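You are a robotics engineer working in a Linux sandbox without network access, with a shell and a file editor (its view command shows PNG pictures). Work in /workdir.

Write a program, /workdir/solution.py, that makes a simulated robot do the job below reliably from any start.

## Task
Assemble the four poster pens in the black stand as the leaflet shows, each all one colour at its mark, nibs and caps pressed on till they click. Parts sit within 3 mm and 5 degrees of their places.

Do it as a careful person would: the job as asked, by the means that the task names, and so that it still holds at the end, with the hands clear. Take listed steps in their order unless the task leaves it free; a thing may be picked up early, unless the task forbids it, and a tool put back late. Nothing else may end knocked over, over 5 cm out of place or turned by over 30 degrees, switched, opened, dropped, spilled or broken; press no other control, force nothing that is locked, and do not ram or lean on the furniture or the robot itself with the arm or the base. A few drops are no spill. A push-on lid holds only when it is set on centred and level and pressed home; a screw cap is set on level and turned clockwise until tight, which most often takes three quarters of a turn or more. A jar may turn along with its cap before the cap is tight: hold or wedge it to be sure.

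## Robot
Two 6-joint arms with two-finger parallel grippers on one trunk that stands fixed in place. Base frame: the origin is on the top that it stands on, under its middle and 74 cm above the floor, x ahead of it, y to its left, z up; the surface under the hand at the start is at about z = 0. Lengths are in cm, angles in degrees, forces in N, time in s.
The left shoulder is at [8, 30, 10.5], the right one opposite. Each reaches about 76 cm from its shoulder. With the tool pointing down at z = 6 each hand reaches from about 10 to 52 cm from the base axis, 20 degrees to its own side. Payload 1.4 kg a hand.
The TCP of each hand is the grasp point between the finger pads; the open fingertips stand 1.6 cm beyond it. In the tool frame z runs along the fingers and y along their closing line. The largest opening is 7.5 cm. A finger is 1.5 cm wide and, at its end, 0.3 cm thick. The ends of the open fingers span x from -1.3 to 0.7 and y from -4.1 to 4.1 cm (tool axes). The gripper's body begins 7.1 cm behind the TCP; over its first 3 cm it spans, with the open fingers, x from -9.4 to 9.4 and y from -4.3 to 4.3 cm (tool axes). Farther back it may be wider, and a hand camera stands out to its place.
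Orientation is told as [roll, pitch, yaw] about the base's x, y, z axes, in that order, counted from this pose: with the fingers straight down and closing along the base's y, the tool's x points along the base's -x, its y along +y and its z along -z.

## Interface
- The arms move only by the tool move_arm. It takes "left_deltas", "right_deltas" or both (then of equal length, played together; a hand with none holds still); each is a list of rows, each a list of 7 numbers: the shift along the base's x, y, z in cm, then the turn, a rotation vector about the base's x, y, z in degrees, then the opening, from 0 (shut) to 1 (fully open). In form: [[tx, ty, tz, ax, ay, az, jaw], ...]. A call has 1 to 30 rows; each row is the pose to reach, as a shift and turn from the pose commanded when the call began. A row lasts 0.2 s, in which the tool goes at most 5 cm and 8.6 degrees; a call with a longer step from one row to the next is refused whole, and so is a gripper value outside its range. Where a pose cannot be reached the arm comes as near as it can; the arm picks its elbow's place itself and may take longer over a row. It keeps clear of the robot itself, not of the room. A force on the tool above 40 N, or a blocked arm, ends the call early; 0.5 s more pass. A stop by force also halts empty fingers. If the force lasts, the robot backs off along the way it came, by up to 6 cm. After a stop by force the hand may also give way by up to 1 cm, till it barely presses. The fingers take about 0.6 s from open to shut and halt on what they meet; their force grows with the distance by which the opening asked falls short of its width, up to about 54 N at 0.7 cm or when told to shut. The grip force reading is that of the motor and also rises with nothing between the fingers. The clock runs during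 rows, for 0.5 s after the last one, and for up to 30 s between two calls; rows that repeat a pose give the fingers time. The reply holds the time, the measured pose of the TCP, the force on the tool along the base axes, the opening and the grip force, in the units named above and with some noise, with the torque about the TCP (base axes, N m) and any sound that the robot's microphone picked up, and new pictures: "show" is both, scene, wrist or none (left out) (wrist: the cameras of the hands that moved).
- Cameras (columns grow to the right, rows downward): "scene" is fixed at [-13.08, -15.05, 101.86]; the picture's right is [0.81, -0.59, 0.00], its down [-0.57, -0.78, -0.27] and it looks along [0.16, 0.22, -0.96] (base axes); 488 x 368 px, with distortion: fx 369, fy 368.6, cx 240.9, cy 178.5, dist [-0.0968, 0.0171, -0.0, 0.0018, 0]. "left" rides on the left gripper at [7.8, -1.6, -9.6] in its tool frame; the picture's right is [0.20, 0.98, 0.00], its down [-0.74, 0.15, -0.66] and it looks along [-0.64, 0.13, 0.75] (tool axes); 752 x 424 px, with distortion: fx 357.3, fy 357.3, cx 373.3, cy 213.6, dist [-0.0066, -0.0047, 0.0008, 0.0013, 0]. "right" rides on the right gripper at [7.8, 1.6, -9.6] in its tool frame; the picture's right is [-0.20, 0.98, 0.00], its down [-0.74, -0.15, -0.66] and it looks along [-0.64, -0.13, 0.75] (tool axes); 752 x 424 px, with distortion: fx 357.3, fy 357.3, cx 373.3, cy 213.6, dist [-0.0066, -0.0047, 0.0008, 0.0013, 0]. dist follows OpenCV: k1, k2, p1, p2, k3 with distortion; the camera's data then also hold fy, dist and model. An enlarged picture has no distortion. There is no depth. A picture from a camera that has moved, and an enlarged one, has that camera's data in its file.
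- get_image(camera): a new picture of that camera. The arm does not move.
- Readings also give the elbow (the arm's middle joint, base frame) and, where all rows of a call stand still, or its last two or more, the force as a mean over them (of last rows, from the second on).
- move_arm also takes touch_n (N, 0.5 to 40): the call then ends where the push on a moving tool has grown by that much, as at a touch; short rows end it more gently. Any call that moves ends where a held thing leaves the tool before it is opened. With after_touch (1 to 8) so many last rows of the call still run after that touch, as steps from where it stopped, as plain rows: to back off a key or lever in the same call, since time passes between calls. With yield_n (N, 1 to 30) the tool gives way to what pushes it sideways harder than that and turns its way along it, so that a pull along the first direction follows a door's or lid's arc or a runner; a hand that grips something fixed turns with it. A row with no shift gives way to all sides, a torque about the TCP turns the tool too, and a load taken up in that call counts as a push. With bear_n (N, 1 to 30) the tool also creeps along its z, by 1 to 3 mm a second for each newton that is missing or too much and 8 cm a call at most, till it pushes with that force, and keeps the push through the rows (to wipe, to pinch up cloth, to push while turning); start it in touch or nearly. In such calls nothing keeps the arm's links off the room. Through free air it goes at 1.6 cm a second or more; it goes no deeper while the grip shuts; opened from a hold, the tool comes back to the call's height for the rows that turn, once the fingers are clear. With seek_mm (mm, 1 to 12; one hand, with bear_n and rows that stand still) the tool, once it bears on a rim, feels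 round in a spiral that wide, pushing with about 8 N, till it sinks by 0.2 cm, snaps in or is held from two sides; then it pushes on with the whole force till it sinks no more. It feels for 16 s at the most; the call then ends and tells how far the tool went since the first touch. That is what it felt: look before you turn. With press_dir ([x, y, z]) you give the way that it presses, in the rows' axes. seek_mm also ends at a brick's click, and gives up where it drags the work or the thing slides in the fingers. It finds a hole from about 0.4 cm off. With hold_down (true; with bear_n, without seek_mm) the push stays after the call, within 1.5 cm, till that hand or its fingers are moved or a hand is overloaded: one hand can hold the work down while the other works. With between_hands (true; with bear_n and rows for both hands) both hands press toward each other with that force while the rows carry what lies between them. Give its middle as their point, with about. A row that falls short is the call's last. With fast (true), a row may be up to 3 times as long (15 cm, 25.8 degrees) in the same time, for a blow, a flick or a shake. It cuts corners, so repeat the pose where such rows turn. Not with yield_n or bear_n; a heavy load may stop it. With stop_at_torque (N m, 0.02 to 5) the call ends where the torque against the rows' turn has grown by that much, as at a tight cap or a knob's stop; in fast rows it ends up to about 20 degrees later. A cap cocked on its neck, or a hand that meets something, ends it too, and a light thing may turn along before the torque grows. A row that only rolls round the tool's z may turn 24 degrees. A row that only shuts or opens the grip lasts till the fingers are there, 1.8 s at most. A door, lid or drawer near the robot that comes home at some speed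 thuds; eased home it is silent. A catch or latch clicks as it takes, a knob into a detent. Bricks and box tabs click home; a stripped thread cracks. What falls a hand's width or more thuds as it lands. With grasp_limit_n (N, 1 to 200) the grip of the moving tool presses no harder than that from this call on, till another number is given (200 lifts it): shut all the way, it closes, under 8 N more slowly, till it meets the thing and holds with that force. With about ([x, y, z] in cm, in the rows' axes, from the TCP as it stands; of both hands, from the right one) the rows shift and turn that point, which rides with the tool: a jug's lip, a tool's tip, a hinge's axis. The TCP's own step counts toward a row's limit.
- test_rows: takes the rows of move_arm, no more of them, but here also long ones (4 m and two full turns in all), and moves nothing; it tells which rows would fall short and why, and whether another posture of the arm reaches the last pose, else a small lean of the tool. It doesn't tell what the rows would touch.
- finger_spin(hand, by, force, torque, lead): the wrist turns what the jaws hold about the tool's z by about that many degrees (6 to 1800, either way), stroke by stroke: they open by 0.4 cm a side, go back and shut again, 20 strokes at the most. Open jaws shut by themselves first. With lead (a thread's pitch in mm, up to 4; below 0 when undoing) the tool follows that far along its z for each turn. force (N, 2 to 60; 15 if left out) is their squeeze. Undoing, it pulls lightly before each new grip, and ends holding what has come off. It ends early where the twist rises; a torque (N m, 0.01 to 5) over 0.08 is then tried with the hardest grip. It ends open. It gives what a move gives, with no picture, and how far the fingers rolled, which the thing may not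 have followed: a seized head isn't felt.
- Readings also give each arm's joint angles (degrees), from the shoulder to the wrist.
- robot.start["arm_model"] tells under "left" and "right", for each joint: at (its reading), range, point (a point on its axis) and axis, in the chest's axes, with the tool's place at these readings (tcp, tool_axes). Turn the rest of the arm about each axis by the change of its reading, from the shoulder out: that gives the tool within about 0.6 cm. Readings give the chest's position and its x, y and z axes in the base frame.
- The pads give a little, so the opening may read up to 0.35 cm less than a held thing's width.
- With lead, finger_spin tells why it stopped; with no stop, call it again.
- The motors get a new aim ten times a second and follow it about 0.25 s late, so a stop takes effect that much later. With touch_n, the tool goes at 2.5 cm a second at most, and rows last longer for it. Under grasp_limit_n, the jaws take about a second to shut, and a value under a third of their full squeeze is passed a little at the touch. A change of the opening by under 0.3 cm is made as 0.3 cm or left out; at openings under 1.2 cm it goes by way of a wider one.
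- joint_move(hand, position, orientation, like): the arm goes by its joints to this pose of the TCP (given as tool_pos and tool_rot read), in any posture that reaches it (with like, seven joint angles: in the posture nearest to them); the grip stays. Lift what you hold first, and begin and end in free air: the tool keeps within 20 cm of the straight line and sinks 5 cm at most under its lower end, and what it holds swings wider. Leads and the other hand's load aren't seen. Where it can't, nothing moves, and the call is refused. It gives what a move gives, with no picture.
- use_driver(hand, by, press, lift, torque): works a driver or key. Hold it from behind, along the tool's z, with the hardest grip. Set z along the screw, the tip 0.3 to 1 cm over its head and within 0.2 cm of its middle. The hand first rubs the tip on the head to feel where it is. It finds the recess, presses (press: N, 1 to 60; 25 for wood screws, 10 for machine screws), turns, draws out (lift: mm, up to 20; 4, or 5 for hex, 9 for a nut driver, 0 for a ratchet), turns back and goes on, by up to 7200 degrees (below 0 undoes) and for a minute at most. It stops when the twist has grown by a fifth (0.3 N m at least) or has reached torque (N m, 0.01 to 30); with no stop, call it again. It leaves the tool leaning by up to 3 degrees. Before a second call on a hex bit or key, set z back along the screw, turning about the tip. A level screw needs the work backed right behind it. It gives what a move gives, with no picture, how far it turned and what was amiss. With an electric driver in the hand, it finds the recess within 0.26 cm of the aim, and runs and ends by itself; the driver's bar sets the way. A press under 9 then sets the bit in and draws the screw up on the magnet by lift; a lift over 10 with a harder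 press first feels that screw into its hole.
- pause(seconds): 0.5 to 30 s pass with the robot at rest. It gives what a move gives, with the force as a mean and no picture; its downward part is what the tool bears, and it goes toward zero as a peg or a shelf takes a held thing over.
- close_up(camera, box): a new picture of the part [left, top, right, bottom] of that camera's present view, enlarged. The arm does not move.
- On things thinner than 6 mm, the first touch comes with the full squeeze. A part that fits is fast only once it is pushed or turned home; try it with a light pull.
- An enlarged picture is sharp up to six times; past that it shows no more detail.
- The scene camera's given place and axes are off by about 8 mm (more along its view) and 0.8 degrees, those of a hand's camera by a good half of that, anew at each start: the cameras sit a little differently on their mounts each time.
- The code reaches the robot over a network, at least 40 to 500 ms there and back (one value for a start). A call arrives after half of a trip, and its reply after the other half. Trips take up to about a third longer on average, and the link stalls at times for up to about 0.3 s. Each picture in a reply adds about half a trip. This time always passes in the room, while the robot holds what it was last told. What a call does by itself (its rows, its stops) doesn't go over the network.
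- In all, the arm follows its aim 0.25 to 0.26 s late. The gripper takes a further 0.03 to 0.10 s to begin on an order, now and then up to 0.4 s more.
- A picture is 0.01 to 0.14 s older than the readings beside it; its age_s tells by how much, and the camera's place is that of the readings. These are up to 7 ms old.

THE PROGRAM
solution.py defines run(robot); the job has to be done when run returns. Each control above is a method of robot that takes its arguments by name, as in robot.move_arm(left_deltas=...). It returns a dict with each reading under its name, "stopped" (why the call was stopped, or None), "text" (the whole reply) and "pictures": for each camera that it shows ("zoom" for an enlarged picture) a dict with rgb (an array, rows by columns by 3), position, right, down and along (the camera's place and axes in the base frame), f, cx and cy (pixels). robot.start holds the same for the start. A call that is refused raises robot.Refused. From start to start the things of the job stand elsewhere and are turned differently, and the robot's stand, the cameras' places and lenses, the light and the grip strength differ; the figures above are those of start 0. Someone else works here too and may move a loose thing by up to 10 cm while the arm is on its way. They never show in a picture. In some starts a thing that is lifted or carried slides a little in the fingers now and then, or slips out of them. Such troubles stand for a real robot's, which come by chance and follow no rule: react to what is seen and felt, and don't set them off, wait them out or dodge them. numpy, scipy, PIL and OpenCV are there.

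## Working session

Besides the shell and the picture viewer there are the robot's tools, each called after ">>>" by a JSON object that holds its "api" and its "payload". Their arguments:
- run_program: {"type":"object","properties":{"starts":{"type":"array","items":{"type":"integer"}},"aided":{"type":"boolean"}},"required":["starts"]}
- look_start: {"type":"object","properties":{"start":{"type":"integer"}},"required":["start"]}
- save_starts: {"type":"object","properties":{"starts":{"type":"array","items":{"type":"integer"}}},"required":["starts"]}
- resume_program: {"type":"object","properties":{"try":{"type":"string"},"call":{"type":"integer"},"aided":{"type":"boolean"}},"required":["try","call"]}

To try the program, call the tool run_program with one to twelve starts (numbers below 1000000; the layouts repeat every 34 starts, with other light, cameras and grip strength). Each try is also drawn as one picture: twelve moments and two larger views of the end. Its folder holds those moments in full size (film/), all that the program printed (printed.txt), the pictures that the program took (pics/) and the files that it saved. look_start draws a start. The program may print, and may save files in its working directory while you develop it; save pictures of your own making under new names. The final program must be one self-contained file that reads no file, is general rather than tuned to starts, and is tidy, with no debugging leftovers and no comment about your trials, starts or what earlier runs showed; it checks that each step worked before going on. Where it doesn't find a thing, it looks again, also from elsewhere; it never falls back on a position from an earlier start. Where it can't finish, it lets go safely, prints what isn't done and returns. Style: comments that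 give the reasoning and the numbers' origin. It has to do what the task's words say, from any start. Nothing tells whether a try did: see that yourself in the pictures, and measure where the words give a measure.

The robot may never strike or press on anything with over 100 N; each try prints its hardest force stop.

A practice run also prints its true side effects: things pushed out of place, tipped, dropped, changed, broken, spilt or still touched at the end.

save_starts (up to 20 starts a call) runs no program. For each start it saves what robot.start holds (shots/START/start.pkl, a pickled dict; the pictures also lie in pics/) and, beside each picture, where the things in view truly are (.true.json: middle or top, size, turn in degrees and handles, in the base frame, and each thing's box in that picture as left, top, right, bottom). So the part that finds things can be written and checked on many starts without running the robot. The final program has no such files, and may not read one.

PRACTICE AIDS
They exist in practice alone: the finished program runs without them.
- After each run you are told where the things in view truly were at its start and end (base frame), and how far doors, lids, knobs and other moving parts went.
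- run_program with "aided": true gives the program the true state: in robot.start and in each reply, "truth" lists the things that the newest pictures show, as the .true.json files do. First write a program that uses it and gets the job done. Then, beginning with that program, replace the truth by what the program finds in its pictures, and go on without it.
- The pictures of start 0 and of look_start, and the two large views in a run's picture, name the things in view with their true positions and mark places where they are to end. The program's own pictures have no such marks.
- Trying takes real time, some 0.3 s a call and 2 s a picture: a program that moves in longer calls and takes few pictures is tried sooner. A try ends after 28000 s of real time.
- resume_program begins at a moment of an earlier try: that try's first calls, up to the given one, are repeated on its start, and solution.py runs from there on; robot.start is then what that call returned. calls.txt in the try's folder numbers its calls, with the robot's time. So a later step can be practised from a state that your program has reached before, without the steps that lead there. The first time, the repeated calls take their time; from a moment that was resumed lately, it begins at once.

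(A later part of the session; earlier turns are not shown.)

```bash
cd /workdir && cat src/70_grips.py src/45_calib.py
```

```text
# ------------------------------------------------------------------------------------------------
# Grips. The part's axis lies between the pads; the fingers may lean from along it (0) to across it.
# ------------------------------------------------------------------------------------------------

# For each shape: its radius where it is held, that stretch of its length, and the heights down to
# which the fingers may come, the best first. They leave free what goes into a hole, and keep off the nib's flange.
HOLDS = {BARREL: (0.9, 3.2, 9.2, [6.8, 5.2, 3.6]), CORE: (0.58, 2.8, 7.8, [5.6, 4.2, 2.8]),
         NIB: (0.68, 1.1, 2.4, [1.4, 1.24]), CAP: (0.975, 0.2, 3.75, [1.5, 0.7, 2.3])}
# At this lean the wrist is right above the part, so that pressing does not bend it.
BEST_LEAN = 13
TIP_CORNERS = [[FINGER_BACK[0], 0, FINGER_Z[0]], [FINGER_FRONT, 0, FINGER_Z[0]]]
PAD_RIM = np.array([[x, 0, z] for z in np.linspace(1.6, -1.6, 33) for x in np.linspace(finger_at(z)[0], FINGER_FRONT, 12)])


def fitting_grips(shape):
    """Grips with which a part can be put in: the tool's poses in its frame, leans, widths and costs."""
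    waist, low, high, feet = HOLDS[shape]
    lean, reach, rank = grid(np.arange(BEST_LEAN - 102, 92, 6), np.arange(-1.5, 1.6, 0.12), range(len(feet))).T
    tools = shift(reach[:, None] * X) @ turn(1, -lean) @ FINGERS_DOWN @ shift(-FINGERTIP)
    pad = carry(tools, PAD_RIM)
    tools[:, 2, 3] += np.take(feet, rank.astype(int)) - np.where(abs(pad[..., 0]) < 0.8, pad[..., 2], 9).min(1)
    # The line of contact should be long, and well inside the pad.
    x, _, z = np.moveaxis(carry(inverse(tools), np.linspace(low, high, 60)[:, None] * Z), -1, 0)
    inside = np.min([1.6 - z, z + 2, FINGER_FRONT - x, 0.75 * (x - finger_at(z)[0])], 0)
    contact = ramp(inside, 0, 0.45).mean(1) * (high - low)
    cost = 2 * ramp(contact, 1.1, 0.3) + ramp(contact, 2.2, 0) + abs(lean - BEST_LEAN) / 30
    # The camera has to see the part's foot and what is below it: its picture ends 10 degrees off the
    # tool's z. The top of a long part must stay out of the gripper's body.
    x, _, z = np.moveaxis(carry(inverse(tools), [-1.5 * Z, shape.length * Z]), -1, 0)
    sight = np.degrees(np.arctan2(7.8 - x[:, 0], 9.6 + z[:, 0]))
    cost += ramp(sight, 19, 13) + 0.6 * rank
    good = (contact > 0.35) & (sight > 13) & (z[:, 1] > -4.5)
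    return tools[good], lean[good], np.full(good.sum(), 2 * waist), cost[good]


def rough_grips(shape):
    """Grips that only have to lay a part down elsewhere: across it, aslant, or end to end."""
    top = HOLDS[shape][2]
    leans, heights, depths = np.r_[-120:-30:10, 50:140:10], np.linspace(0.4, top - 0.4, 5), [1.25, 1.0, 0.7, 0.4]
    rows = [grid([0], leans, heights, depths, [0]), grid([-55, -35, 35, 55], leans[abs(abs(leans) - 90) % 20 == 0], heights[1:-1], depths[:3], [0])]
    rows += [grid([-90, 90], [90], [top / 2], [1.35, 1.1, 0.8, 0.5], [0.3, 0, -0.35])] * int(shape.length < FULL_OPENING - 1.5)
    slant, lean, height, depth, aside = np.vstack(rows).T
    tools = shift(height[:, None] * Z) @ turn(0, slant) @ turn(1, -lean) @ FINGERS_DOWN @ shift(-np.c_[aside, 0 * aside, depth])
    # The fingers have to span all of the part that is between them, or within 2 mm of that.
    skin = np.linspace(shape.rings[:-1], shape.rings[1:], 12).reshape(-1, 3)
    x, y, z = np.moveaxis(carry(inverse(tools), skin), -1, 0)
    between = (x > finger_at(z)[0] - 0.2) & (x < FINGER_FRONT + 0.2) & (z < FINGERTIP[2] + 0.2)
    low, high = np.where(between, y, 9).min(1), np.where(between, y, -9).max(1)
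    # Down at the table the hand can lean 33 degrees to the side of its rail, and 43 to that of its camera.
    rail = 90 - lean % 180
    cost = abs(rail) / 60 + 2 * ramp(abs(rail + 5), 30, 45) + ramp(depth, 0.9, 1.4) + abs(2 * height / top - 1) + abs(aside)
    # A part that is taken aslant swings round as the fingers shut, and may slip away.
    cost += np.where(abs(slant) < 90, abs(slant) / 16, 1.5 * (shape is NIB))
    return tools @ shift((low + high)[:, None] / 2 * Y), lean, high - low, cost


GRIPS = {(shape, rough): (rough_grips if rough else fitting_grips)(shape) for shape in SHAPES for rough in (False, True)}


def raised(at, height):
    return shift(np.multiply.outer(height, Z)) @ at


def stretch(arm, at):
    """The cost of working far from the shoulder, where the joints' friction moves the hand most."""
    return 2 * ramp(length(at[:2, 3] - [6, 30 * SIDES[arm.side]]), 30, 70)


@dataclasses.dataclass
class Pick:
    """A way to take a part."""

    arm: Arm
    rough: bool
    lean: float
    tool: np.ndarray
    off: np.ndarray  # the shift from that pose to where the hand waits
    opening: float
    width: float  # the opening and the part's pose in the tool frame, once the fingers have shut
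    held: np.ndarray
    cost: float


def pressing(arm, q, place, force):
    """The joints are springs: with this command they push straight down at place, and not to the side."""
    return q + torques(arm.true_links(q), place, -force * Z) / STIFFNESS


def can_press(tool):
    """Fingers that lie across the pen cannot press: the wrist would give way."""
    return angle_between(tool[:3, 2], -Z) < 35


def cramped(space, q, place):
    """The cost of pressing from postures in which the robot would not take the command for a firm push."""
    command = pressing(space.arm, q, place, 30)
    return 5 * ramp(np.minimum(space.from_barred(command), joint_room(command) / 3 + 1), 0.8, -0.8)


def way_off(arm, part, tools):
    """The shifts that take open fingers clear of a part: up or, if a pen is too tall for that, sideways."""
    # The hand may sag by a centimetre on arrival; and a part that is lifted has to leave its hole.
    above = part.shape.hull(part.pose)[:, 2].max() - carry(tools, TIP_CORNERS)[..., 2].min(-1) + 1.5
    up, aside = np.maximum(above, part.shape.sunk + 1.3)[..., None] * Z, 0.2 * Z - 3 * unit(tools[..., :3, 0] * [1, 1, 0])
    return np.where(part.fitted & (joint_room(arm.joints_for(shift(up) @ tools))[..., None] < 3), aside, up)


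def picks(cell, arm, part, rough, near=None):
    """Yields the best pick for each slope of the fingers, the likeliest first; near limits them to one hand pose."""
    grips, leans, widths, costs = GRIPS[part.shape, rough]
    slopes = np.unique(grips[:, :3, :3].round(3), axis=0, return_inverse=True)[1].ravel()
    upright = abs(part.pose[2, 2]) > 0.9
    spin, number = grid(np.arange(0, 360, 15 if upright else 6), np.arange(len(grips))).astype(int).T
    tools = along(part.pose[:3, 2], part.pose[:3, 3]) @ turn(2, spin) @ grips[number]
    usable = (abs(tools[:, 2, 1]) < 0.23) & (tools[:, 2, 2] < -0.3) & (carry(tools, TIP_CORNERS)[..., 2].min(1) > 0.05)
    spin, number, tools = spin[usable], number[usable], tools[usable]
    off = way_off(arm, part, tools)
    room = np.minimum(joint_room(arm.joints_for(tools)), joint_room(arm.joints_for(shift(off) @ tools)))
    cost = costs[number] + ramp(room, 15, 3) + 5 * abs(tools[:, 2, 1]) + stretch(arm, part.pose) + length(off[:, :2])
    usable = room > 2
    if near is None:  # a grip that came to nothing is not the first choice again
        cost += sum(1.5 * ramp(length(step_between(old, tools)[:, 3:]), 40, 10) for old in part.tried)
    else:
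        apart = length(step_between(near.tool, tools)[:, 3:])
        usable, cost = usable & (apart < 25) & (rough | (abs(leans[number] - near.lean) < 13)), cost + apart / 8
    # The gaps between the part and the two fingers; in a tight spot one or both have to be small.
    gaps = [(0.65, 0.65), (0.35, 0.35)] if upright else list(itertools.product((0.65, 0.35, 0.2, 0.05), repeat=2))
    local = [solid for solid in cell.solids([part]) if solid.distance(part.pose[None, :3, 3])[0] < part.shape.length + 4]
    ends = np.array([ball[:3] for ball in hand_balls(arm.side, 0.001) if ball[2] > -1.5])
    for slope in sorted(set(slopes[number[usable]]), key=lambda slope: cost[usable & (slopes[number] == slope)].min()):
        rows, options = np.flatnonzero(usable & (slopes[number] == slope)), []
        if upright:  # nothing limits the depth of the grip, so the best few will do
            rows = rows[costs[number[rows]] <= np.sort(np.unique(costs[number[rows]]))[:3][-1]]
        for a, b in gaps:
            beside, openings = tools[rows] @ shift(Y * (a - b) / 2), widths[number[rows]] + a + b
            points = carry(beside, ends + np.sign(ends) * Y * openings[:, None, None] / 2)
            # Raised a little, the fingers' clearance is that to the sides and not that to what is below.
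            touch, side = (np.min([solid.distance(points + height * Z).min(1) for solid in local]
                                  + [points[..., 2].min(1) + height], 0) for height in (0, 0.35))
            play = np.minimum(side, min(a, b))
            total = cost[rows] + 4 * ramp(play, 0.35, 0) + 0.5 * ramp(min(a, b), 0.65, 0.05) + 0.3 * ramp(touch, 0.15, 0)
            options += [(total[k], rows[k], openings[k], beside[k]) for k in np.flatnonzero((touch > 0.02) & (side > 0.04))]
        # The hand's body fares much the same in all options with one spin.
        options = list({spin[option[1]]: option for option in sorted(options, key=lambda option: -option[0])}.values())
        if not options:
            continue
        total, row, opening, tool = map(np.array, zip(*options))
        q, waiting = arm.joints_for(tool), arm.joints_for(shift(off[row]) @ tool)
        space = cell.space(arm, opening.max(), [part], other_at=parked(cell.other(arm).side))
        body = np.minimum(space.clearance(q, fingertips=False), space.clearance(waiting, fingertips=part.fitted))
        total += 2 * ramp(body, 1.5, 0.4) + (cramped(space, q, part.pose[:3, 3]) if part.fitted else 0)
        k = np.where(body > 0.4, total, np.inf).argmin()
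        row, grip = row[k], number[row[k]]
        if body[k] > 0.4:
            yield Pick(arm, rough, leans[grip], tool[k], off[row], opening[k], widths[grip],
                       inverse(turn(2, spin[row]) @ grips[grip]), total[k])


def placings(cell, arm, part, held, width, goal, rise):
    """The best tool pose that puts the held part at goal, coming from rise cm above; and its cost."""
    tools = goal @ turn(2, np.arange(0, 360, 10)) @ inverse(held)
    q = arm.joints_for(raised(tools[:, None], np.array([0, rise / 2, rise])))
    room = joint_room(q).min(1)
    tools, q, room = tools[room > 1], q[room > 1], room[room > 1]
    if not len(tools):
        return None, np.inf
    pen = [other for other in cell.parts.values() if other.colour == part.colour and other.fitted]
    space = cell.space(arm, width + 1, [part] + pen, other_at=parked(cell.other(arm).side))
    clear = space.clearance(q.reshape(-1, 6)).reshape(-1, 3).min(1)
    # The camera should see the place past the other pens.
    eyes = (raised(tools, rise) @ arm.mount)[:, :3, 3]
    mouth, others = carry(goal, circle(Z * (rise - 1.5), 1.0, 8)[0]), cell.solids([part] + pen)
    hidden = np.array([free > 0.2 and in_shadow(mouth, eye, others, 0.1).mean() for eye, free in zip(eyes, clear)])
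    cost = 2 * ramp(clear, 1.8, 0.4) + 1.5 * ramp(room, 20, 4) + 3 * hidden + 1.5 * stretch(arm, goal) + abs(q[:, 0, 4]) / 90
    # The grip that comes about differs a little from the planned one, so plans should not go to the limits.
    cost += 4 * ramp(clear, 0.7, 0.2) + 4 * ramp(room, 6, 1)
    cost[clear <= 0.2] = np.inf
    if part.shape in (NIB, CAP) and goal[2, 3] > STAND_SIZE[2] and can_press(tools[0]):
        cost += cramped(space, q[:, 0], goal[:3, 3])
    return tools[cost.argmin()], cost.min()


def plan(cell, part, goal=None, rise=0, rough=False):
    """The cheapest pick (from which the part can be put at goal) or None; and the cost of it all."""
    best, best_cost = None, np.inf
    for arm in cell.arms:
        for pick in picks(cell, arm, part, rough):
            if pick.cost > best_cost + 1.5:
                break
            cost = pick.cost + 0.3 * (abs(arm.q - parked(arm.side)).max() < 8)
            if cost < best_cost and goal is not None:
                cost += placings(cell, arm, part, pick.held, pick.width, goal, rise)[1]
            if cost < best_cost:
                best, best_cost = pick, cost
    note("plan", part.name, "rough" * rough, best and '%s lean %d open %.2f cost %.2f %.2f' % (best.arm.side, best.lean, best.opening, best.cost, best_cost), best and best.held[:3, 3])
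    return best, best_cost

# ------------------------------------------------------------------------------------------------
# Calibration. A joint's reading is off by a nearly constant angle (at the wrist up to 10 degrees) and
# an arm's foot by some centimetres; pictures of the stand from different postures give both away.
# ------------------------------------------------------------------------------------------------

def calibrate(arms, marks, sightings):
    """Sets both arms' errors and camera mounts; gives the landmarks' poses and each sighting's misfit.

    marks are the landmarks' rough poses. A sighting is a landmark's number, a view, the landmark's
    pose in that view's camera frame, and that pose's covariance."""
    numbers, views, seen, covariances = zip(*sightings)
    # Play in the gears is not modelled; it adds about 0.5 mm and 0.15 degrees.
    scales = np.linalg.inv(np.linalg.cholesky(np.array(covariances) + np.diag([0.05] * 3 + [0.15] * 3) ** 2))
    joints, foot, mount = [0.6, 0.6, 0.5, 4, 3, 3], [2.5, 1, 0.5, 0.3, 0.8, 0.01], [0.06] * 3 + [0.3] * 3
    spread = np.array(2 * (joints + foot + mount) + len(marks) * [9, 9, 30])
    q = np.array([view.q for view in views])

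    def marks_at(x):
        moves = x[36:].reshape(-1, 3)
        return np.array(marks) @ shift(moves * [1, 1, 0]) @ turn(2, moves[:, 2])

    def misfits(x):
        cameras = np.zeros((len(views), 4, 4))
        for arm, own in zip(arms, x[:36].reshape(2, 3, 6)):
            middle = shift([6, 30 * SIDES[arm.side], 10.5])
            arm.errors, arm.base = own[0], middle @ twist(own[1]) @ inverse(middle)
            arm.mount = arm.finger_mount @ twist(own[2])
            mine = np.array([view.arm is arm for view in views])
            cameras[mine] = arm.true_tool(q[mine]) @ arm.mount
        return (scales @ untwist(inverse(cameras @ np.array(seen)) @ marks_at(x)[list(numbers)])[..., None])[..., 0]

    def residuals(x):
        # In the starting posture the errors cancel at the TCP to about 2 mm; that ties the room to the robot.
        sighted = misfits(x).ravel()
        tied = [(arm.true_tool(arm.home) - forward(arm.side, arm.home))[:3, 3] / [0.3, 0.2, 0.15] for arm in arms]
        return np.concatenate([sighted, x / spread, *tied])

    x = np.zeros(len(spread))
    for loss in ("soft_l1", "cauchy"):
        x = least_squares(residuals, x, x_scale=spread, loss=loss, f_scale=3, max_nfev=40).x
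    return marks_at(x), length(misfits(x))


def levelled(at, height=0.0):
    return shift([*at[:2, 3], height]) @ turn(2, np.degrees(np.arctan2(at[1, 0], at[0, 0])))


# ------------------------------------------------------------------------------------------------
# The leaflet (an obstacle, with pens printed on it) and the two wooden racks
# ------------------------------------------------------------------------------------------------

LEAFLET_WIDTH, LEAFLET_SLOPE = 42.0, 30.0


def rays_of(view, px):
    xy = (px - view.centre) / view.f
    for _ in range(2):
        xy = xy + (px - view.pixels(np.c_[xy, np.ones(len(xy))])) / view.f
    return unit(np.c_[xy, np.ones(len(xy))]) @ view.camera[:3, :3].T


def textured_points(views):
    """Points in space of the picture features that two views share."""
    sift, matcher, features, cloud = cv2.SIFT_create(700), cv2.BFMatcher(), [], [np.zeros((0, 3))]
    for view in views:
        keys, codes = sift.detectAndCompute(cv2.cvtColor(view.rgb, cv2.COLOR_RGB2GRAY), None)
        if len(keys) > 10:
            features.append((view.camera[:3, 3], rays_of(view, np.array([k.pt for k in keys])), codes))
    for (eye, rays, codes), (other_eye, other_rays, other_codes) in itertools.combinations(features, 2):
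        pairs = [(m.queryIdx, m.trainIdx) for m, n in matcher.knnMatch(codes, other_codes, 2)
                 if m.distance < 0.75 * n.distance]
        if not pairs:
            continue
        a, b = rays[np.array(pairs)[:, 0]], other_rays[np.array(pairs)[:, 1]]
        normal = np.cross(a, b)
        reach = np.cross(other_eye - eye, [b, a]) * normal / np.maximum((normal**2).sum(1, keepdims=True), 1e-9)
        here, there = eye + a * reach[0].sum(1)[:, None], other_eye + b * reach[1].sum(1)[:, None]
        good = (length(here - there) < 0.4) & (length(normal) > 0.25) & (reach.sum(2) > 14).all(0)
        cloud.append((here + there)[good] / 2)
    return np.vstack(cloud)


def find_leaflet(views, random):
    """The leaflet as a slab: it is the one large printed plane that leans back and faces the robot."""
    cloud = textured_points(views)
    cloud = cloud[(cloud[:, 2] > 1) & (cloud[:, 2] < LEAFLET_SLOPE) & (abs(cloud[:, 0] - 45) < 25)]
    cloud = cloud[np.unique(np.round(cloud), axis=0, return_index=True)[1]]
    if len(cloud) < 40:
        return None
    a, b, c = cloud[random.integers(len(cloud), size=(3, 1500))]
    normals = unit(np.cross(b - a, c - a))
    near = (abs(((cloud - a[:, None]) * normals[:, None]).sum(-1)) < 0.5) & (abs(normals[:, :1]) > 0.5)
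    on = near[near.sum(1).argmax()]
    if on.sum() < 40:
        return None
    for _ in range(3):
        middle = cloud[on].mean(0)
        normal = np.linalg.svd(cloud[on] - middle, full_matrices=False)[2][2]
        on = abs((cloud - middle) @ normal) < 0.5
    face = along(normal * -np.sign(normal[0]), middle)  # its x points down the slope
    low, high = np.percentile(carry(inverse(face), cloud[on])[:, 1], [2, 98])
    foot, unseen = -middle[2] / face[2, 0], max(LEAFLET_WIDTH - (high - low), 2)
    return Box(face @ shift([foot - LEAFLET_SLOPE / 2, (low + high) / 2, -4]),
               (LEAFLET_SLOPE + 1, high - low + 2 * unseen, 8), 0.3)
```

```bash
cd /workdir && cat src/30_view.py src/50_parts.py
```

```text
# ------------------------------------------------------------------------------------------------
# Pictures, and fitting a known shape to their edges
# ------------------------------------------------------------------------------------------------

GAMMA = 1.8
CACHED_VIEWS = 12
COLOURS = ("red", "yellow", "green", "blue")


def nominal_mount(side):
    """The hand camera in the tool frame, as the robot's description gives it."""
    s = SIDES[side]
    axes = np.array([[0.203 * s, 0.979, 0], [-0.739, 0.153 * s, -0.657], [-0.643, 0.133 * s, 0.754]]).T
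    return pose(Rotation.from_matrix(axes).as_matrix(), [7.82, -1.63 * s, -9.62])


class Lens:
    def __init__(self, picture):
        self.f = np.array([picture["f"], picture.get("fy", picture["f"])])
        self.centre = np.array([picture["cx"], picture["cy"]])
        self.dist = np.asarray(picture.get("dist", np.zeros(5)), float)
        self.size = np.array(picture["rgb"].shape[1::-1])

    def pixels(self, points):
        """Where points of the camera's frame appear; far outside if they are behind it."""
        xy = np.clip(points[..., :2] / np.maximum(points[..., 2:], 1e-3), -1.6, 1.6)
        if self.dist.any():
            k1, k2, p1, p2, k3 = self.dist
            r2, cross = (xy**2).sum(-1, keepdims=True), 2 * xy[..., :1] * xy[..., 1:]
            xy = xy * (1 + r2 * (k1 + r2 * (k2 + r2 * k3))) + cross * [p1, p2] + (r2 + 2 * xy**2) * [p2, p1]
        return xy * self.f + self.centre

    def inside(self, px, border=2):
        return ((px >= border) & (px <= self.size - 1 - border)).all(-1)


def behind_hand(points, eye, opening, margin=0.12):
    """Which points of the tool frame the fingers or the rail hide from the camera at eye."""
    depth = np.maximum(points[..., 2:] - eye[2], 1e-6)
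    # Each ray is tested where it passes the fingers' front face, and at fixed heights.
    front = eye[2] + depth * (eye[0] - FINGER_FRONT) / np.maximum(eye[0] - points[..., :1], 1e-6)
    z = np.concatenate([np.clip(front, -6.2, 1.6), 0 * front + np.linspace(1.6 + margin, -6.2, 24)], -1)
    back, thick = finger_at(z)
    share = (z - eye[2]) / depth
    x = eye[0] + share * (points[..., :1] - eye[0])
    y = abs(eye[1] + share * (points[..., 1:2] - eye[1])) - opening / 2
    solid = (x < FINGER_FRONT + margin) & (x > back - margin) & (y > -margin) & (y < thick + margin)
    solid[..., -1] |= (x[..., -1] < FINGER_FRONT - 2.6) & (y[..., -1] < 2.6)
    return (solid & (share < 1)).any(-1) | (points[..., 2] < -6)


class View(Lens):
    """A hand camera's picture with the arm's readings, placed by the arm's calibration."""

    def __init__(self, picture, arm):
        super().__init__(picture)
        self.arm, self.q, self.opening = arm, arm.q.copy(), arm.opening
        self.rgb, self.white = picture["rgb"], arm.white
        self.zoom = self.f[0] / arm.lens.f[0]
        self.place()

    def place(self):
        frames = self.arm.true_links(self.q)
        self.tool, self.upper_arm = frames[6], Rod(*carry(frames[1], [0 * Z, UPPER_ARM * Z]), 3.9)
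        self.camera = self.tool @ self.arm.mount

    @property
    @functools.lru_cache(CACHED_VIEWS)
    def smooth(self):
        return cv2.GaussianBlur(self.rgb.astype(np.float32), (0, 0), 0.8)

    @property
    @functools.lru_cache(CACHED_VIEWS)
    def light(self):
        """The picture in linear light, where blur spreads an edge evenly to both sides."""
        return cv2.GaussianBlur(np.float32(np.arange(256) ** GAMMA)[self.rgb], (0, 0), 0.8)

    def eye_in(self, at):
        return carry(inverse(at), self.camera[None, :3, 3])[0]

    def project(self, points):
        into = inverse(self.camera)
        return self.pixels(points @ into[:3, :3].T + into[:3, 3])

    def sees(self, points, solids=(), margin=0.12):
        """Which points are in the picture and hidden neither by the arm nor by these solids."""
        into = inverse(self.tool)
        seen = self.inside(self.project(points))
        seen &= ~behind_hand(points @ into[:3, :3].T + into[:3, 3], self.arm.mount[:3, 3], self.opening, margin)
        return seen & ~in_shadow(points, self.camera[:3, 3], [self.upper_arm, *solids], margin)


def in_shadow(points, eye, solids, margin):
    """Which points have one of the solids between them and the eye (by marching along the rays)."""
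    flat = points.reshape(-1, 3)
    hidden = np.zeros(len(flat), bool)
    way, far = unit(eye - flat), length(eye - flat)
    for solid in solids:
        closest = np.clip(((solid.middle - flat) * way).sum(-1), 0, far)
        near = np.flatnonzero(~hidden & (length(flat + way * closest[:, None] - solid.middle) < solid.span + margin))
        gone = np.maximum(closest[near] - solid.span, 3 * margin + 0.1)
        for _ in range(24):
            if not len(near):
                break
            gap = solid.distance(flat[near] + way[near] * gone[:, None])
            hidden[near[gap < margin]] = True
            gone = gone + np.maximum(gap, 0.15)
            on = (gap >= margin) & (gone < np.minimum(far[near], closest[near] + solid.span))
            near, gone = near[on], gone[on]
    return hidden.reshape(points.shape[:-1])


def sample(image, px):
    """The image at sub-pixel places (any shape of n x m x 2, or n x 2)."""
    flat = px.reshape(-1, 2).astype(np.float32)
    padded = np.resize(flat, (len(flat) // 1000 + 1, 1000, 2))
    values = cv2.remap(image, padded, None, cv2.INTER_LINEAR, borderMode=cv2.BORDER_REPLICATE)
    return values.reshape((-1,) + image.shape[2:])[:len(flat)].reshape(px.shape[:-1] + image.shape[2:])


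def find_edges(view, px, normal, reach, suits=None):
    """The best edge across each outline point: its offset in pixels and its weight (0 to 1).

    suits(inner, outer) rates the colours on the two sides of a candidate."""
    half = int(np.ceil(reach)) + 4
    offsets = np.arange(-half - 4, half + 0.1, 0.5)
    places = px[:, None] + normal[:, None] * offsets[:, None]
    lengthwise = normal[:, None, ::-1] * [1.5, -1.5]
    light = sum(sample(view.light, places + k * lengthwise) for k in (-1, 0, 1)) / 3
    profile = light ** (1 / GAMMA)
    slope = length(profile[:, 2:] - profile[:, :-2])[:, 4:-4]
    offsets, inner, outer = offsets[5:-5], profile[:, :-10], profile[:, 10:]
    # Contrast counts against the brightness, so that edges in the shade are found too.
    contrast = slope / (8 + 0.06 * length(profile[:, 5:-5]))
    merit = contrast / (contrast + 0.5) * (1 if suits is None else suits(inner, outer))
    peak = (slope >= np.roll(slope, 1, 1)) & (slope >= np.roll(slope, -1, 1)) & (abs(offsets) <= reach)
    best = np.argmax(merit * peak * np.exp(-0.5 * (offsets / reach) ** 2), 1)
    rows = np.arange(len(px))
    close = abs(offsets - offsets[best, None]) <= 2.5
    rise = (light[:, 2:] - light[:, :-2])[:, 4:-4]
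    slope = (rise * unit(rise[rows, best, None])).sum(-1) * close
    share = np.maximum(slope - 0.6 * slope.max(1, keepdims=True), 0) + 1e-9 * close
    weight = (merit * peak)[rows, best]
    return (share * offsets).sum(1) / share.sum(1), np.clip((weight - 0.12) / 0.45, 0, 1)


class Fit:
    """A fitted pose, its covariance (in its own axes) and the share of its outline that was found."""

    def __init__(self, at, covariance, found, count):
        self.pose, self.covariance, self.found, self.count = at, covariance, found, count


def fit_outline(views, outline, start, spread, reach, prior=None):
    """Moves a pose till the outline lies on the pictures' edges.

    outline(view, pose) gives the visible edge points, their tangents and outward directions (all
    in the shape's frame), and a colour test. spread is how far (cm and degrees, own axes) the pose
    may be from prior; reach is how far the edges may be at first, in cm."""
    at, prior = start, start if prior is None else prior
    stiffness = np.diag(1 / np.asarray(spread, float) ** 2)
    information, found, count = stiffness, 0.0, 0
    for shrink in (1, 1, 0.6, 0.35, 0.2, 0.1, 0):
        rows, misses, weights, windows = [], [], [], []
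        for view in views:
            points, tangents, outward, suits = outline(view, at)
            if not len(points):
                continue
            into = inverse(view.camera) @ at
            px = view.pixels(carry(into, points))
            normal = unit(view.pixels(carry(into, points + 0.01 * tangents)) - px)[:, ::-1] * [1, -1]
            normal *= np.sign(((view.pixels(carry(into, points + 0.01 * outward)) - px) * normal).sum(1))[:, None]
            window = np.clip(shrink * reach * view.f[0] / np.median(carry(into, points)[:, 2]), 2.0, 45)
            miss, weight = find_edges(view, px, normal, window, suits)
            nudged = view.pixels(carry(into @ twist(0.001 * np.eye(6)), points))
            rows.append((((nudged - px) * normal).sum(-1) / 0.001).T)
            misses.append(miss), weights.append(weight), windows.append(np.full(len(px), window))
        if not rows:
            break
        rows, misses, weights, windows = map(np.concatenate, (rows, misses, weights, windows))
        drift, move = untwist(inverse(prior) @ at), np.zeros(6)
        for scale in (1, 0.5, 0.3, 0.25, 0.25):
            left = misses - rows @ move
            # Neighbouring edge points share their errors, so each counts as if good to 1.5 pixels.
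            trust = weights / (1 + (left / (scale * windows + 0.2)) ** 2) ** 2 / 1.5**2
            information = (rows.T * trust) @ rows + stiffness
            move = np.linalg.solve(information, (rows.T * trust) @ misses - stiffness @ drift)
        at = at @ twist(move)
        found, count = np.mean((abs(misses - rows @ move) < 1.2) & (weights > 0.15)), len(misses)
    return Fit(at, np.linalg.inv(information), found, count)


# ------------------------------------------------------------------------------------------------
# The pens' parts are turned shapes. A part's frame lies at the end that goes down, z along its axis.
# ------------------------------------------------------------------------------------------------

AIR, TINTED, WHITE, MOUTH = range(4)


class Shape:
    """profile: radius, height and the look of the surface from there on, from the bottom to the top."""

    def __init__(self, name, profile, rods, sunk, lying):
        self.name, self.rods, self.sunk, self.lying = name, rods, sunk, lying
        self.r, self.z, looks = np.array(profile, float).T
        self.looks, self.length, self.radius = looks[:-1].astype(int), self.z[-1], self.r.max()
        self.slopes = unit(np.c_[np.diff(self.r), np.diff(self.z)])
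        self.normals = self.slopes[:, ::-1] * [1, -1]
        self.rings = np.array([circle(z * Z, r, 16)[0] for r, z in zip(self.r, self.z)])

    def balls(self, at):
        return np.vstack([ball_chain(*carry(at, [low * Z, high * Z]), radius, int((high - low) / radius) + 2)
                          for radius, low, high in self.rods])

    def hull(self, at):
        return carry(at, self.rings.reshape(-1, 3))

    def middle(self, at):
        return carry(at, [self.length / 2 * Z])[0]

    def end_for_end(self, at):
        return at @ shift(self.length * Z) @ turn(1, 180)

    def cast(self, eye, rays):
        """How far these unit rays go till they hit the shape (inf if they miss), and what they hit."""
        (nr, nz), r0, z0 = self.normals.T, self.r[:-1], self.z[:-1]
        # On a cone, nr * radius = level - nz * z; squared, that is a quadratic in the distance.
        level, climb = nr * r0 + nz * (z0 - eye[2]), -nz * rays[:, 2:]
        a = nr**2 * (rays[:, :2] ** 2).sum(1, keepdims=True) - climb**2
        b = nr**2 * (rays[:, :2] @ eye[:2])[:, None] - level * climb
        root = b**2 - a * (nr**2 * (eye[:2] @ eye[:2]) - level**2)
        far = (-b + np.array([-1, 1])[:, None, None] * np.sqrt(np.maximum(root, 0))) / np.where(abs(a) < 1e-12, 1e-12, a)
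        hits = eye + far[..., None] * rays[:, None]
        dr, dz = length(hits[..., :2]) - r0, hits[..., 2] - z0
        run = dr * self.slopes[:, 0] + dz * self.slopes[:, 1]
        on = (abs(dr * nr + dz * nz) < 1e-4) & (run >= 0) & (run <= np.hypot(np.diff(self.r), np.diff(self.z)))
        far = np.where(on, far, np.inf).min(0)
        return far.min(1), np.where(np.isfinite(far.min(1)), self.looks[far.argmin(1)], AIR)

    def edges(self, eye, blur):
        """Outline and colour borders as seen from eye: points, tangents, outward directions, inner look.

        Edges of strips that look narrower than the angle blur (radians) are left out."""
        heading, away = np.arctan2(eye[1], eye[0]), np.hypot(*eye[:2]) + 1e-9
        pieces = []
        for k, (nr, nz) in enumerate(self.normals):
            count = int(abs(self.z[k + 1] - self.z[k]) * (9 if self.length < 5 else 5))
            cosine = (nr * self.r[k] + nz * (self.z[k] - eye[2])) / (nr * away) if count else 1
            for side in (-1, 1) if abs(cosine) < 1 else ():
                angle, share = heading + side * np.arccos(cosine), (np.arange(count)[:, None] + 0.5) / count
                radial = np.array([np.cos(angle), np.sin(angle), 0])
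                a, b = (self.r[j] * radial + self.z[j] * Z for j in (k, k + 1))
                pieces.append((a + share * (b - a), np.tile(unit(b - a), (count, 1)),
                               np.tile(nr * radial + nz * Z, (count, 1)), np.full(count, self.looks[k])))
        for k in range(1, len(self.looks)):
            points, tangents, radial = circle(self.z[k] * Z, self.r[k], int(8 + 44 * self.r[k]))
            below, above = (nr * radial + nz * Z for nr, nz in self.normals[k - 1:k + 1])
            faces = [((eye - points) * normal).sum(1) > 0 for normal in (below, above)]
            (dr, dz), (next_dr, next_dz) = self.slopes[k - 1:k + 1]
            looks = self.looks[k - 1:k + 1]
            rim = (faces[0] != faces[1]) & (dr * next_dz - dz * next_dr > 0)
            pieces.append((points[rim], tangents[rim], (below + above)[rim], np.where(faces[0], *looks)[rim]))
            onward, both = (dr + next_dr) * radial + (dz + next_dz) * Z, faces[0] & faces[1]
            for inner, sign in zip(looks, (1, -1)) if looks[0] != looks[1] else ():
                if inner == MOUTH or MOUTH not in looks:
                    pieces.append((points[both], tangents[both], sign * onward[both], np.full(both.sum(), inner)))
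        points, tangents, outward, looks = map(np.concatenate, zip(*pieces))
        rays = unit(points - eye)
        across = unit(np.cross(rays, tangents))
        across *= np.sign((across * outward).sum(1, keepdims=True))
        free = self.cast(eye, unit(rays + 3e-4 * across))[0] > length(points - eye) - 0.15
        free &= self.cast(eye, unit(rays - blur * across))[1] == looks
        return points[free], tangents[free], outward[free], looks[free]


# Measured in enlarged pictures. The rods (radius, from, to) stand in for the shape as an obstacle.
BARREL = Shape("barrel", [(0, 0, TINTED), (0.82, 0, TINTED), (0.9, 0.1, TINTED), (0.9, 5.73, WHITE), (0.9, 6.34, TINTED),
                          (0.9, 9.2, TINTED), (0.715, 9.2, MOUTH), (0, 9.2, AIR)], [(0.9, 0, 9.2)], 1.8, (90, 75, 105))
CORE = Shape("core", [(0, 0, TINTED), (0.51, 0, TINTED), (0.58, 0.12, TINTED), (0.58, 7.78, TINTED), (0.51, 7.9, TINTED),
                      (0, 7.9, AIR)], [(0.58, 0, 7.9)], 1.8, (90, 72))
NIB = Shape("nib", [(0, 0, WHITE), (0.5, 0, WHITE), (0.63, 0.15, WHITE), (0.63, 0.8, WHITE), (0.9, 0.8, TINTED),
                    (0.9, 1.08, WHITE), (0.68, 1.08, WHITE), (0.68, 2.4, WHITE), (0.405, 3.1, WHITE), (0.32, 3.1, TINTED),
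                    (0.32, 3.6, TINTED), (0.095, 4.1, TINTED), (0, 4.1, AIR)],
            [(0.67, 0, 2.6), (0.9, 0.8, 1.1), (0.4, 2.6, 4.1)], 0.8, (99, 70, 120))
CAP = Shape("cap", [(0, 0, MOUTH), (0.76, 0, TINTED), (0.975, 0, TINTED), (0.975, 3.75, TINTED), (0.88, 4.0, TINTED),
                    (0, 4.0, AIR)], [(0.98, 0, 4.0)], 0, (90, 60, 120))
SHAPES = (BARREL, CORE, NIB, CAP)


class Part:
    def __init__(self, shape, colour):
        self.shape, self.colour, self.name = shape, colour, COLOURS[colour] + " " + shape.name
        self.pose = None  # not known, or in a hand
        self.fitted, self.clicked, self.last_place = False, False, None
        # It is sought till there is evidence enough for its place (score) and its way round (certainty).
        self.sought, self.score, self.certainty = True, 0, 0
        self.trouble, self.failures, self.moves = None, 0, 0  # moves: how often it was put down
        self.tried = []  # the tool's poses in which it was to be gripped

    def solids(self, at=None):
        at = self.pose if at is None else at
        return [] if at is None else [Rod(*carry(at, [low * Z, high * Z]), radius, self.colour)
                                      for radius, low, high in self.shape.rods]

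    def lose(self, near):
        self.pose, self.last_place = None, near[:3, 3]
        self.sought, self.score, self.fitted, self.clicked = True, 0, False, False

    def move_to(self, at):
        """A core's ends are alike; a cap that is found where it was keeps its way round."""
        stayed = self.pose is not None and length(self.shape.middle(at) - self.shape.middle(self.pose)) < 1.5
        self.certainty = self.certainty * stayed if self.shape is CAP else 1
        axis = Z if self.shape is CORE else self.pose[:3, 2] if self.shape is CAP and stayed else at[:3, 2]
        self.pose = at if at[:3, 2] @ axis >= 0 else self.shape.end_for_end(at)

    def weigh(self, at, evidence):
        """Adds evidence that at is the right way round; gives the way that is now the likelier."""
        total = min(self.certainty, 1.5) + evidence
        self.certainty = abs(total)
        return at if total >= 0 else self.shape.end_for_end(at)

    def outline(self, solids=()):
        """For fit_outline; solids are what may hide the part."""

        def outline(view, at):
            points, tangents, outward, looks = self.shape.edges(view.eye_in(at), 4 / view.f[0])
            seen = view.sees(carry(at, points), solids, 0.06)
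            looks = looks[seen, None]

            def suits(inner, outer):
                own, beyond = (colour_shares(side, view.white)[..., self.colour] for side in (inner, outer))
                pale = ramp(inner.min(-1) / (inner.max(-1) + 1), 0.45, 0.65) * ramp(inner.max(-1), 45, 75)
                # The glossy sides mirror the table; there, the colour 4 pixels further in has to do.
                change = np.log((inner + 8) / (outer + 8)) @ TINTS[self.colour]
                own = np.maximum(own, np.pad(own, ((0, 0), (8, 0)))[:, :-8] * ramp(change, 0.03, 0.15))
                return np.select([looks == TINTED, looks == WHITE], [own * (1 - 0.5 * beyond), pale],
                                 0.4 + 0.6 * beyond * brighter_outside(inner, outer))

            return points[seen], tangents[seen], outward[seen], suits

        return outline
```

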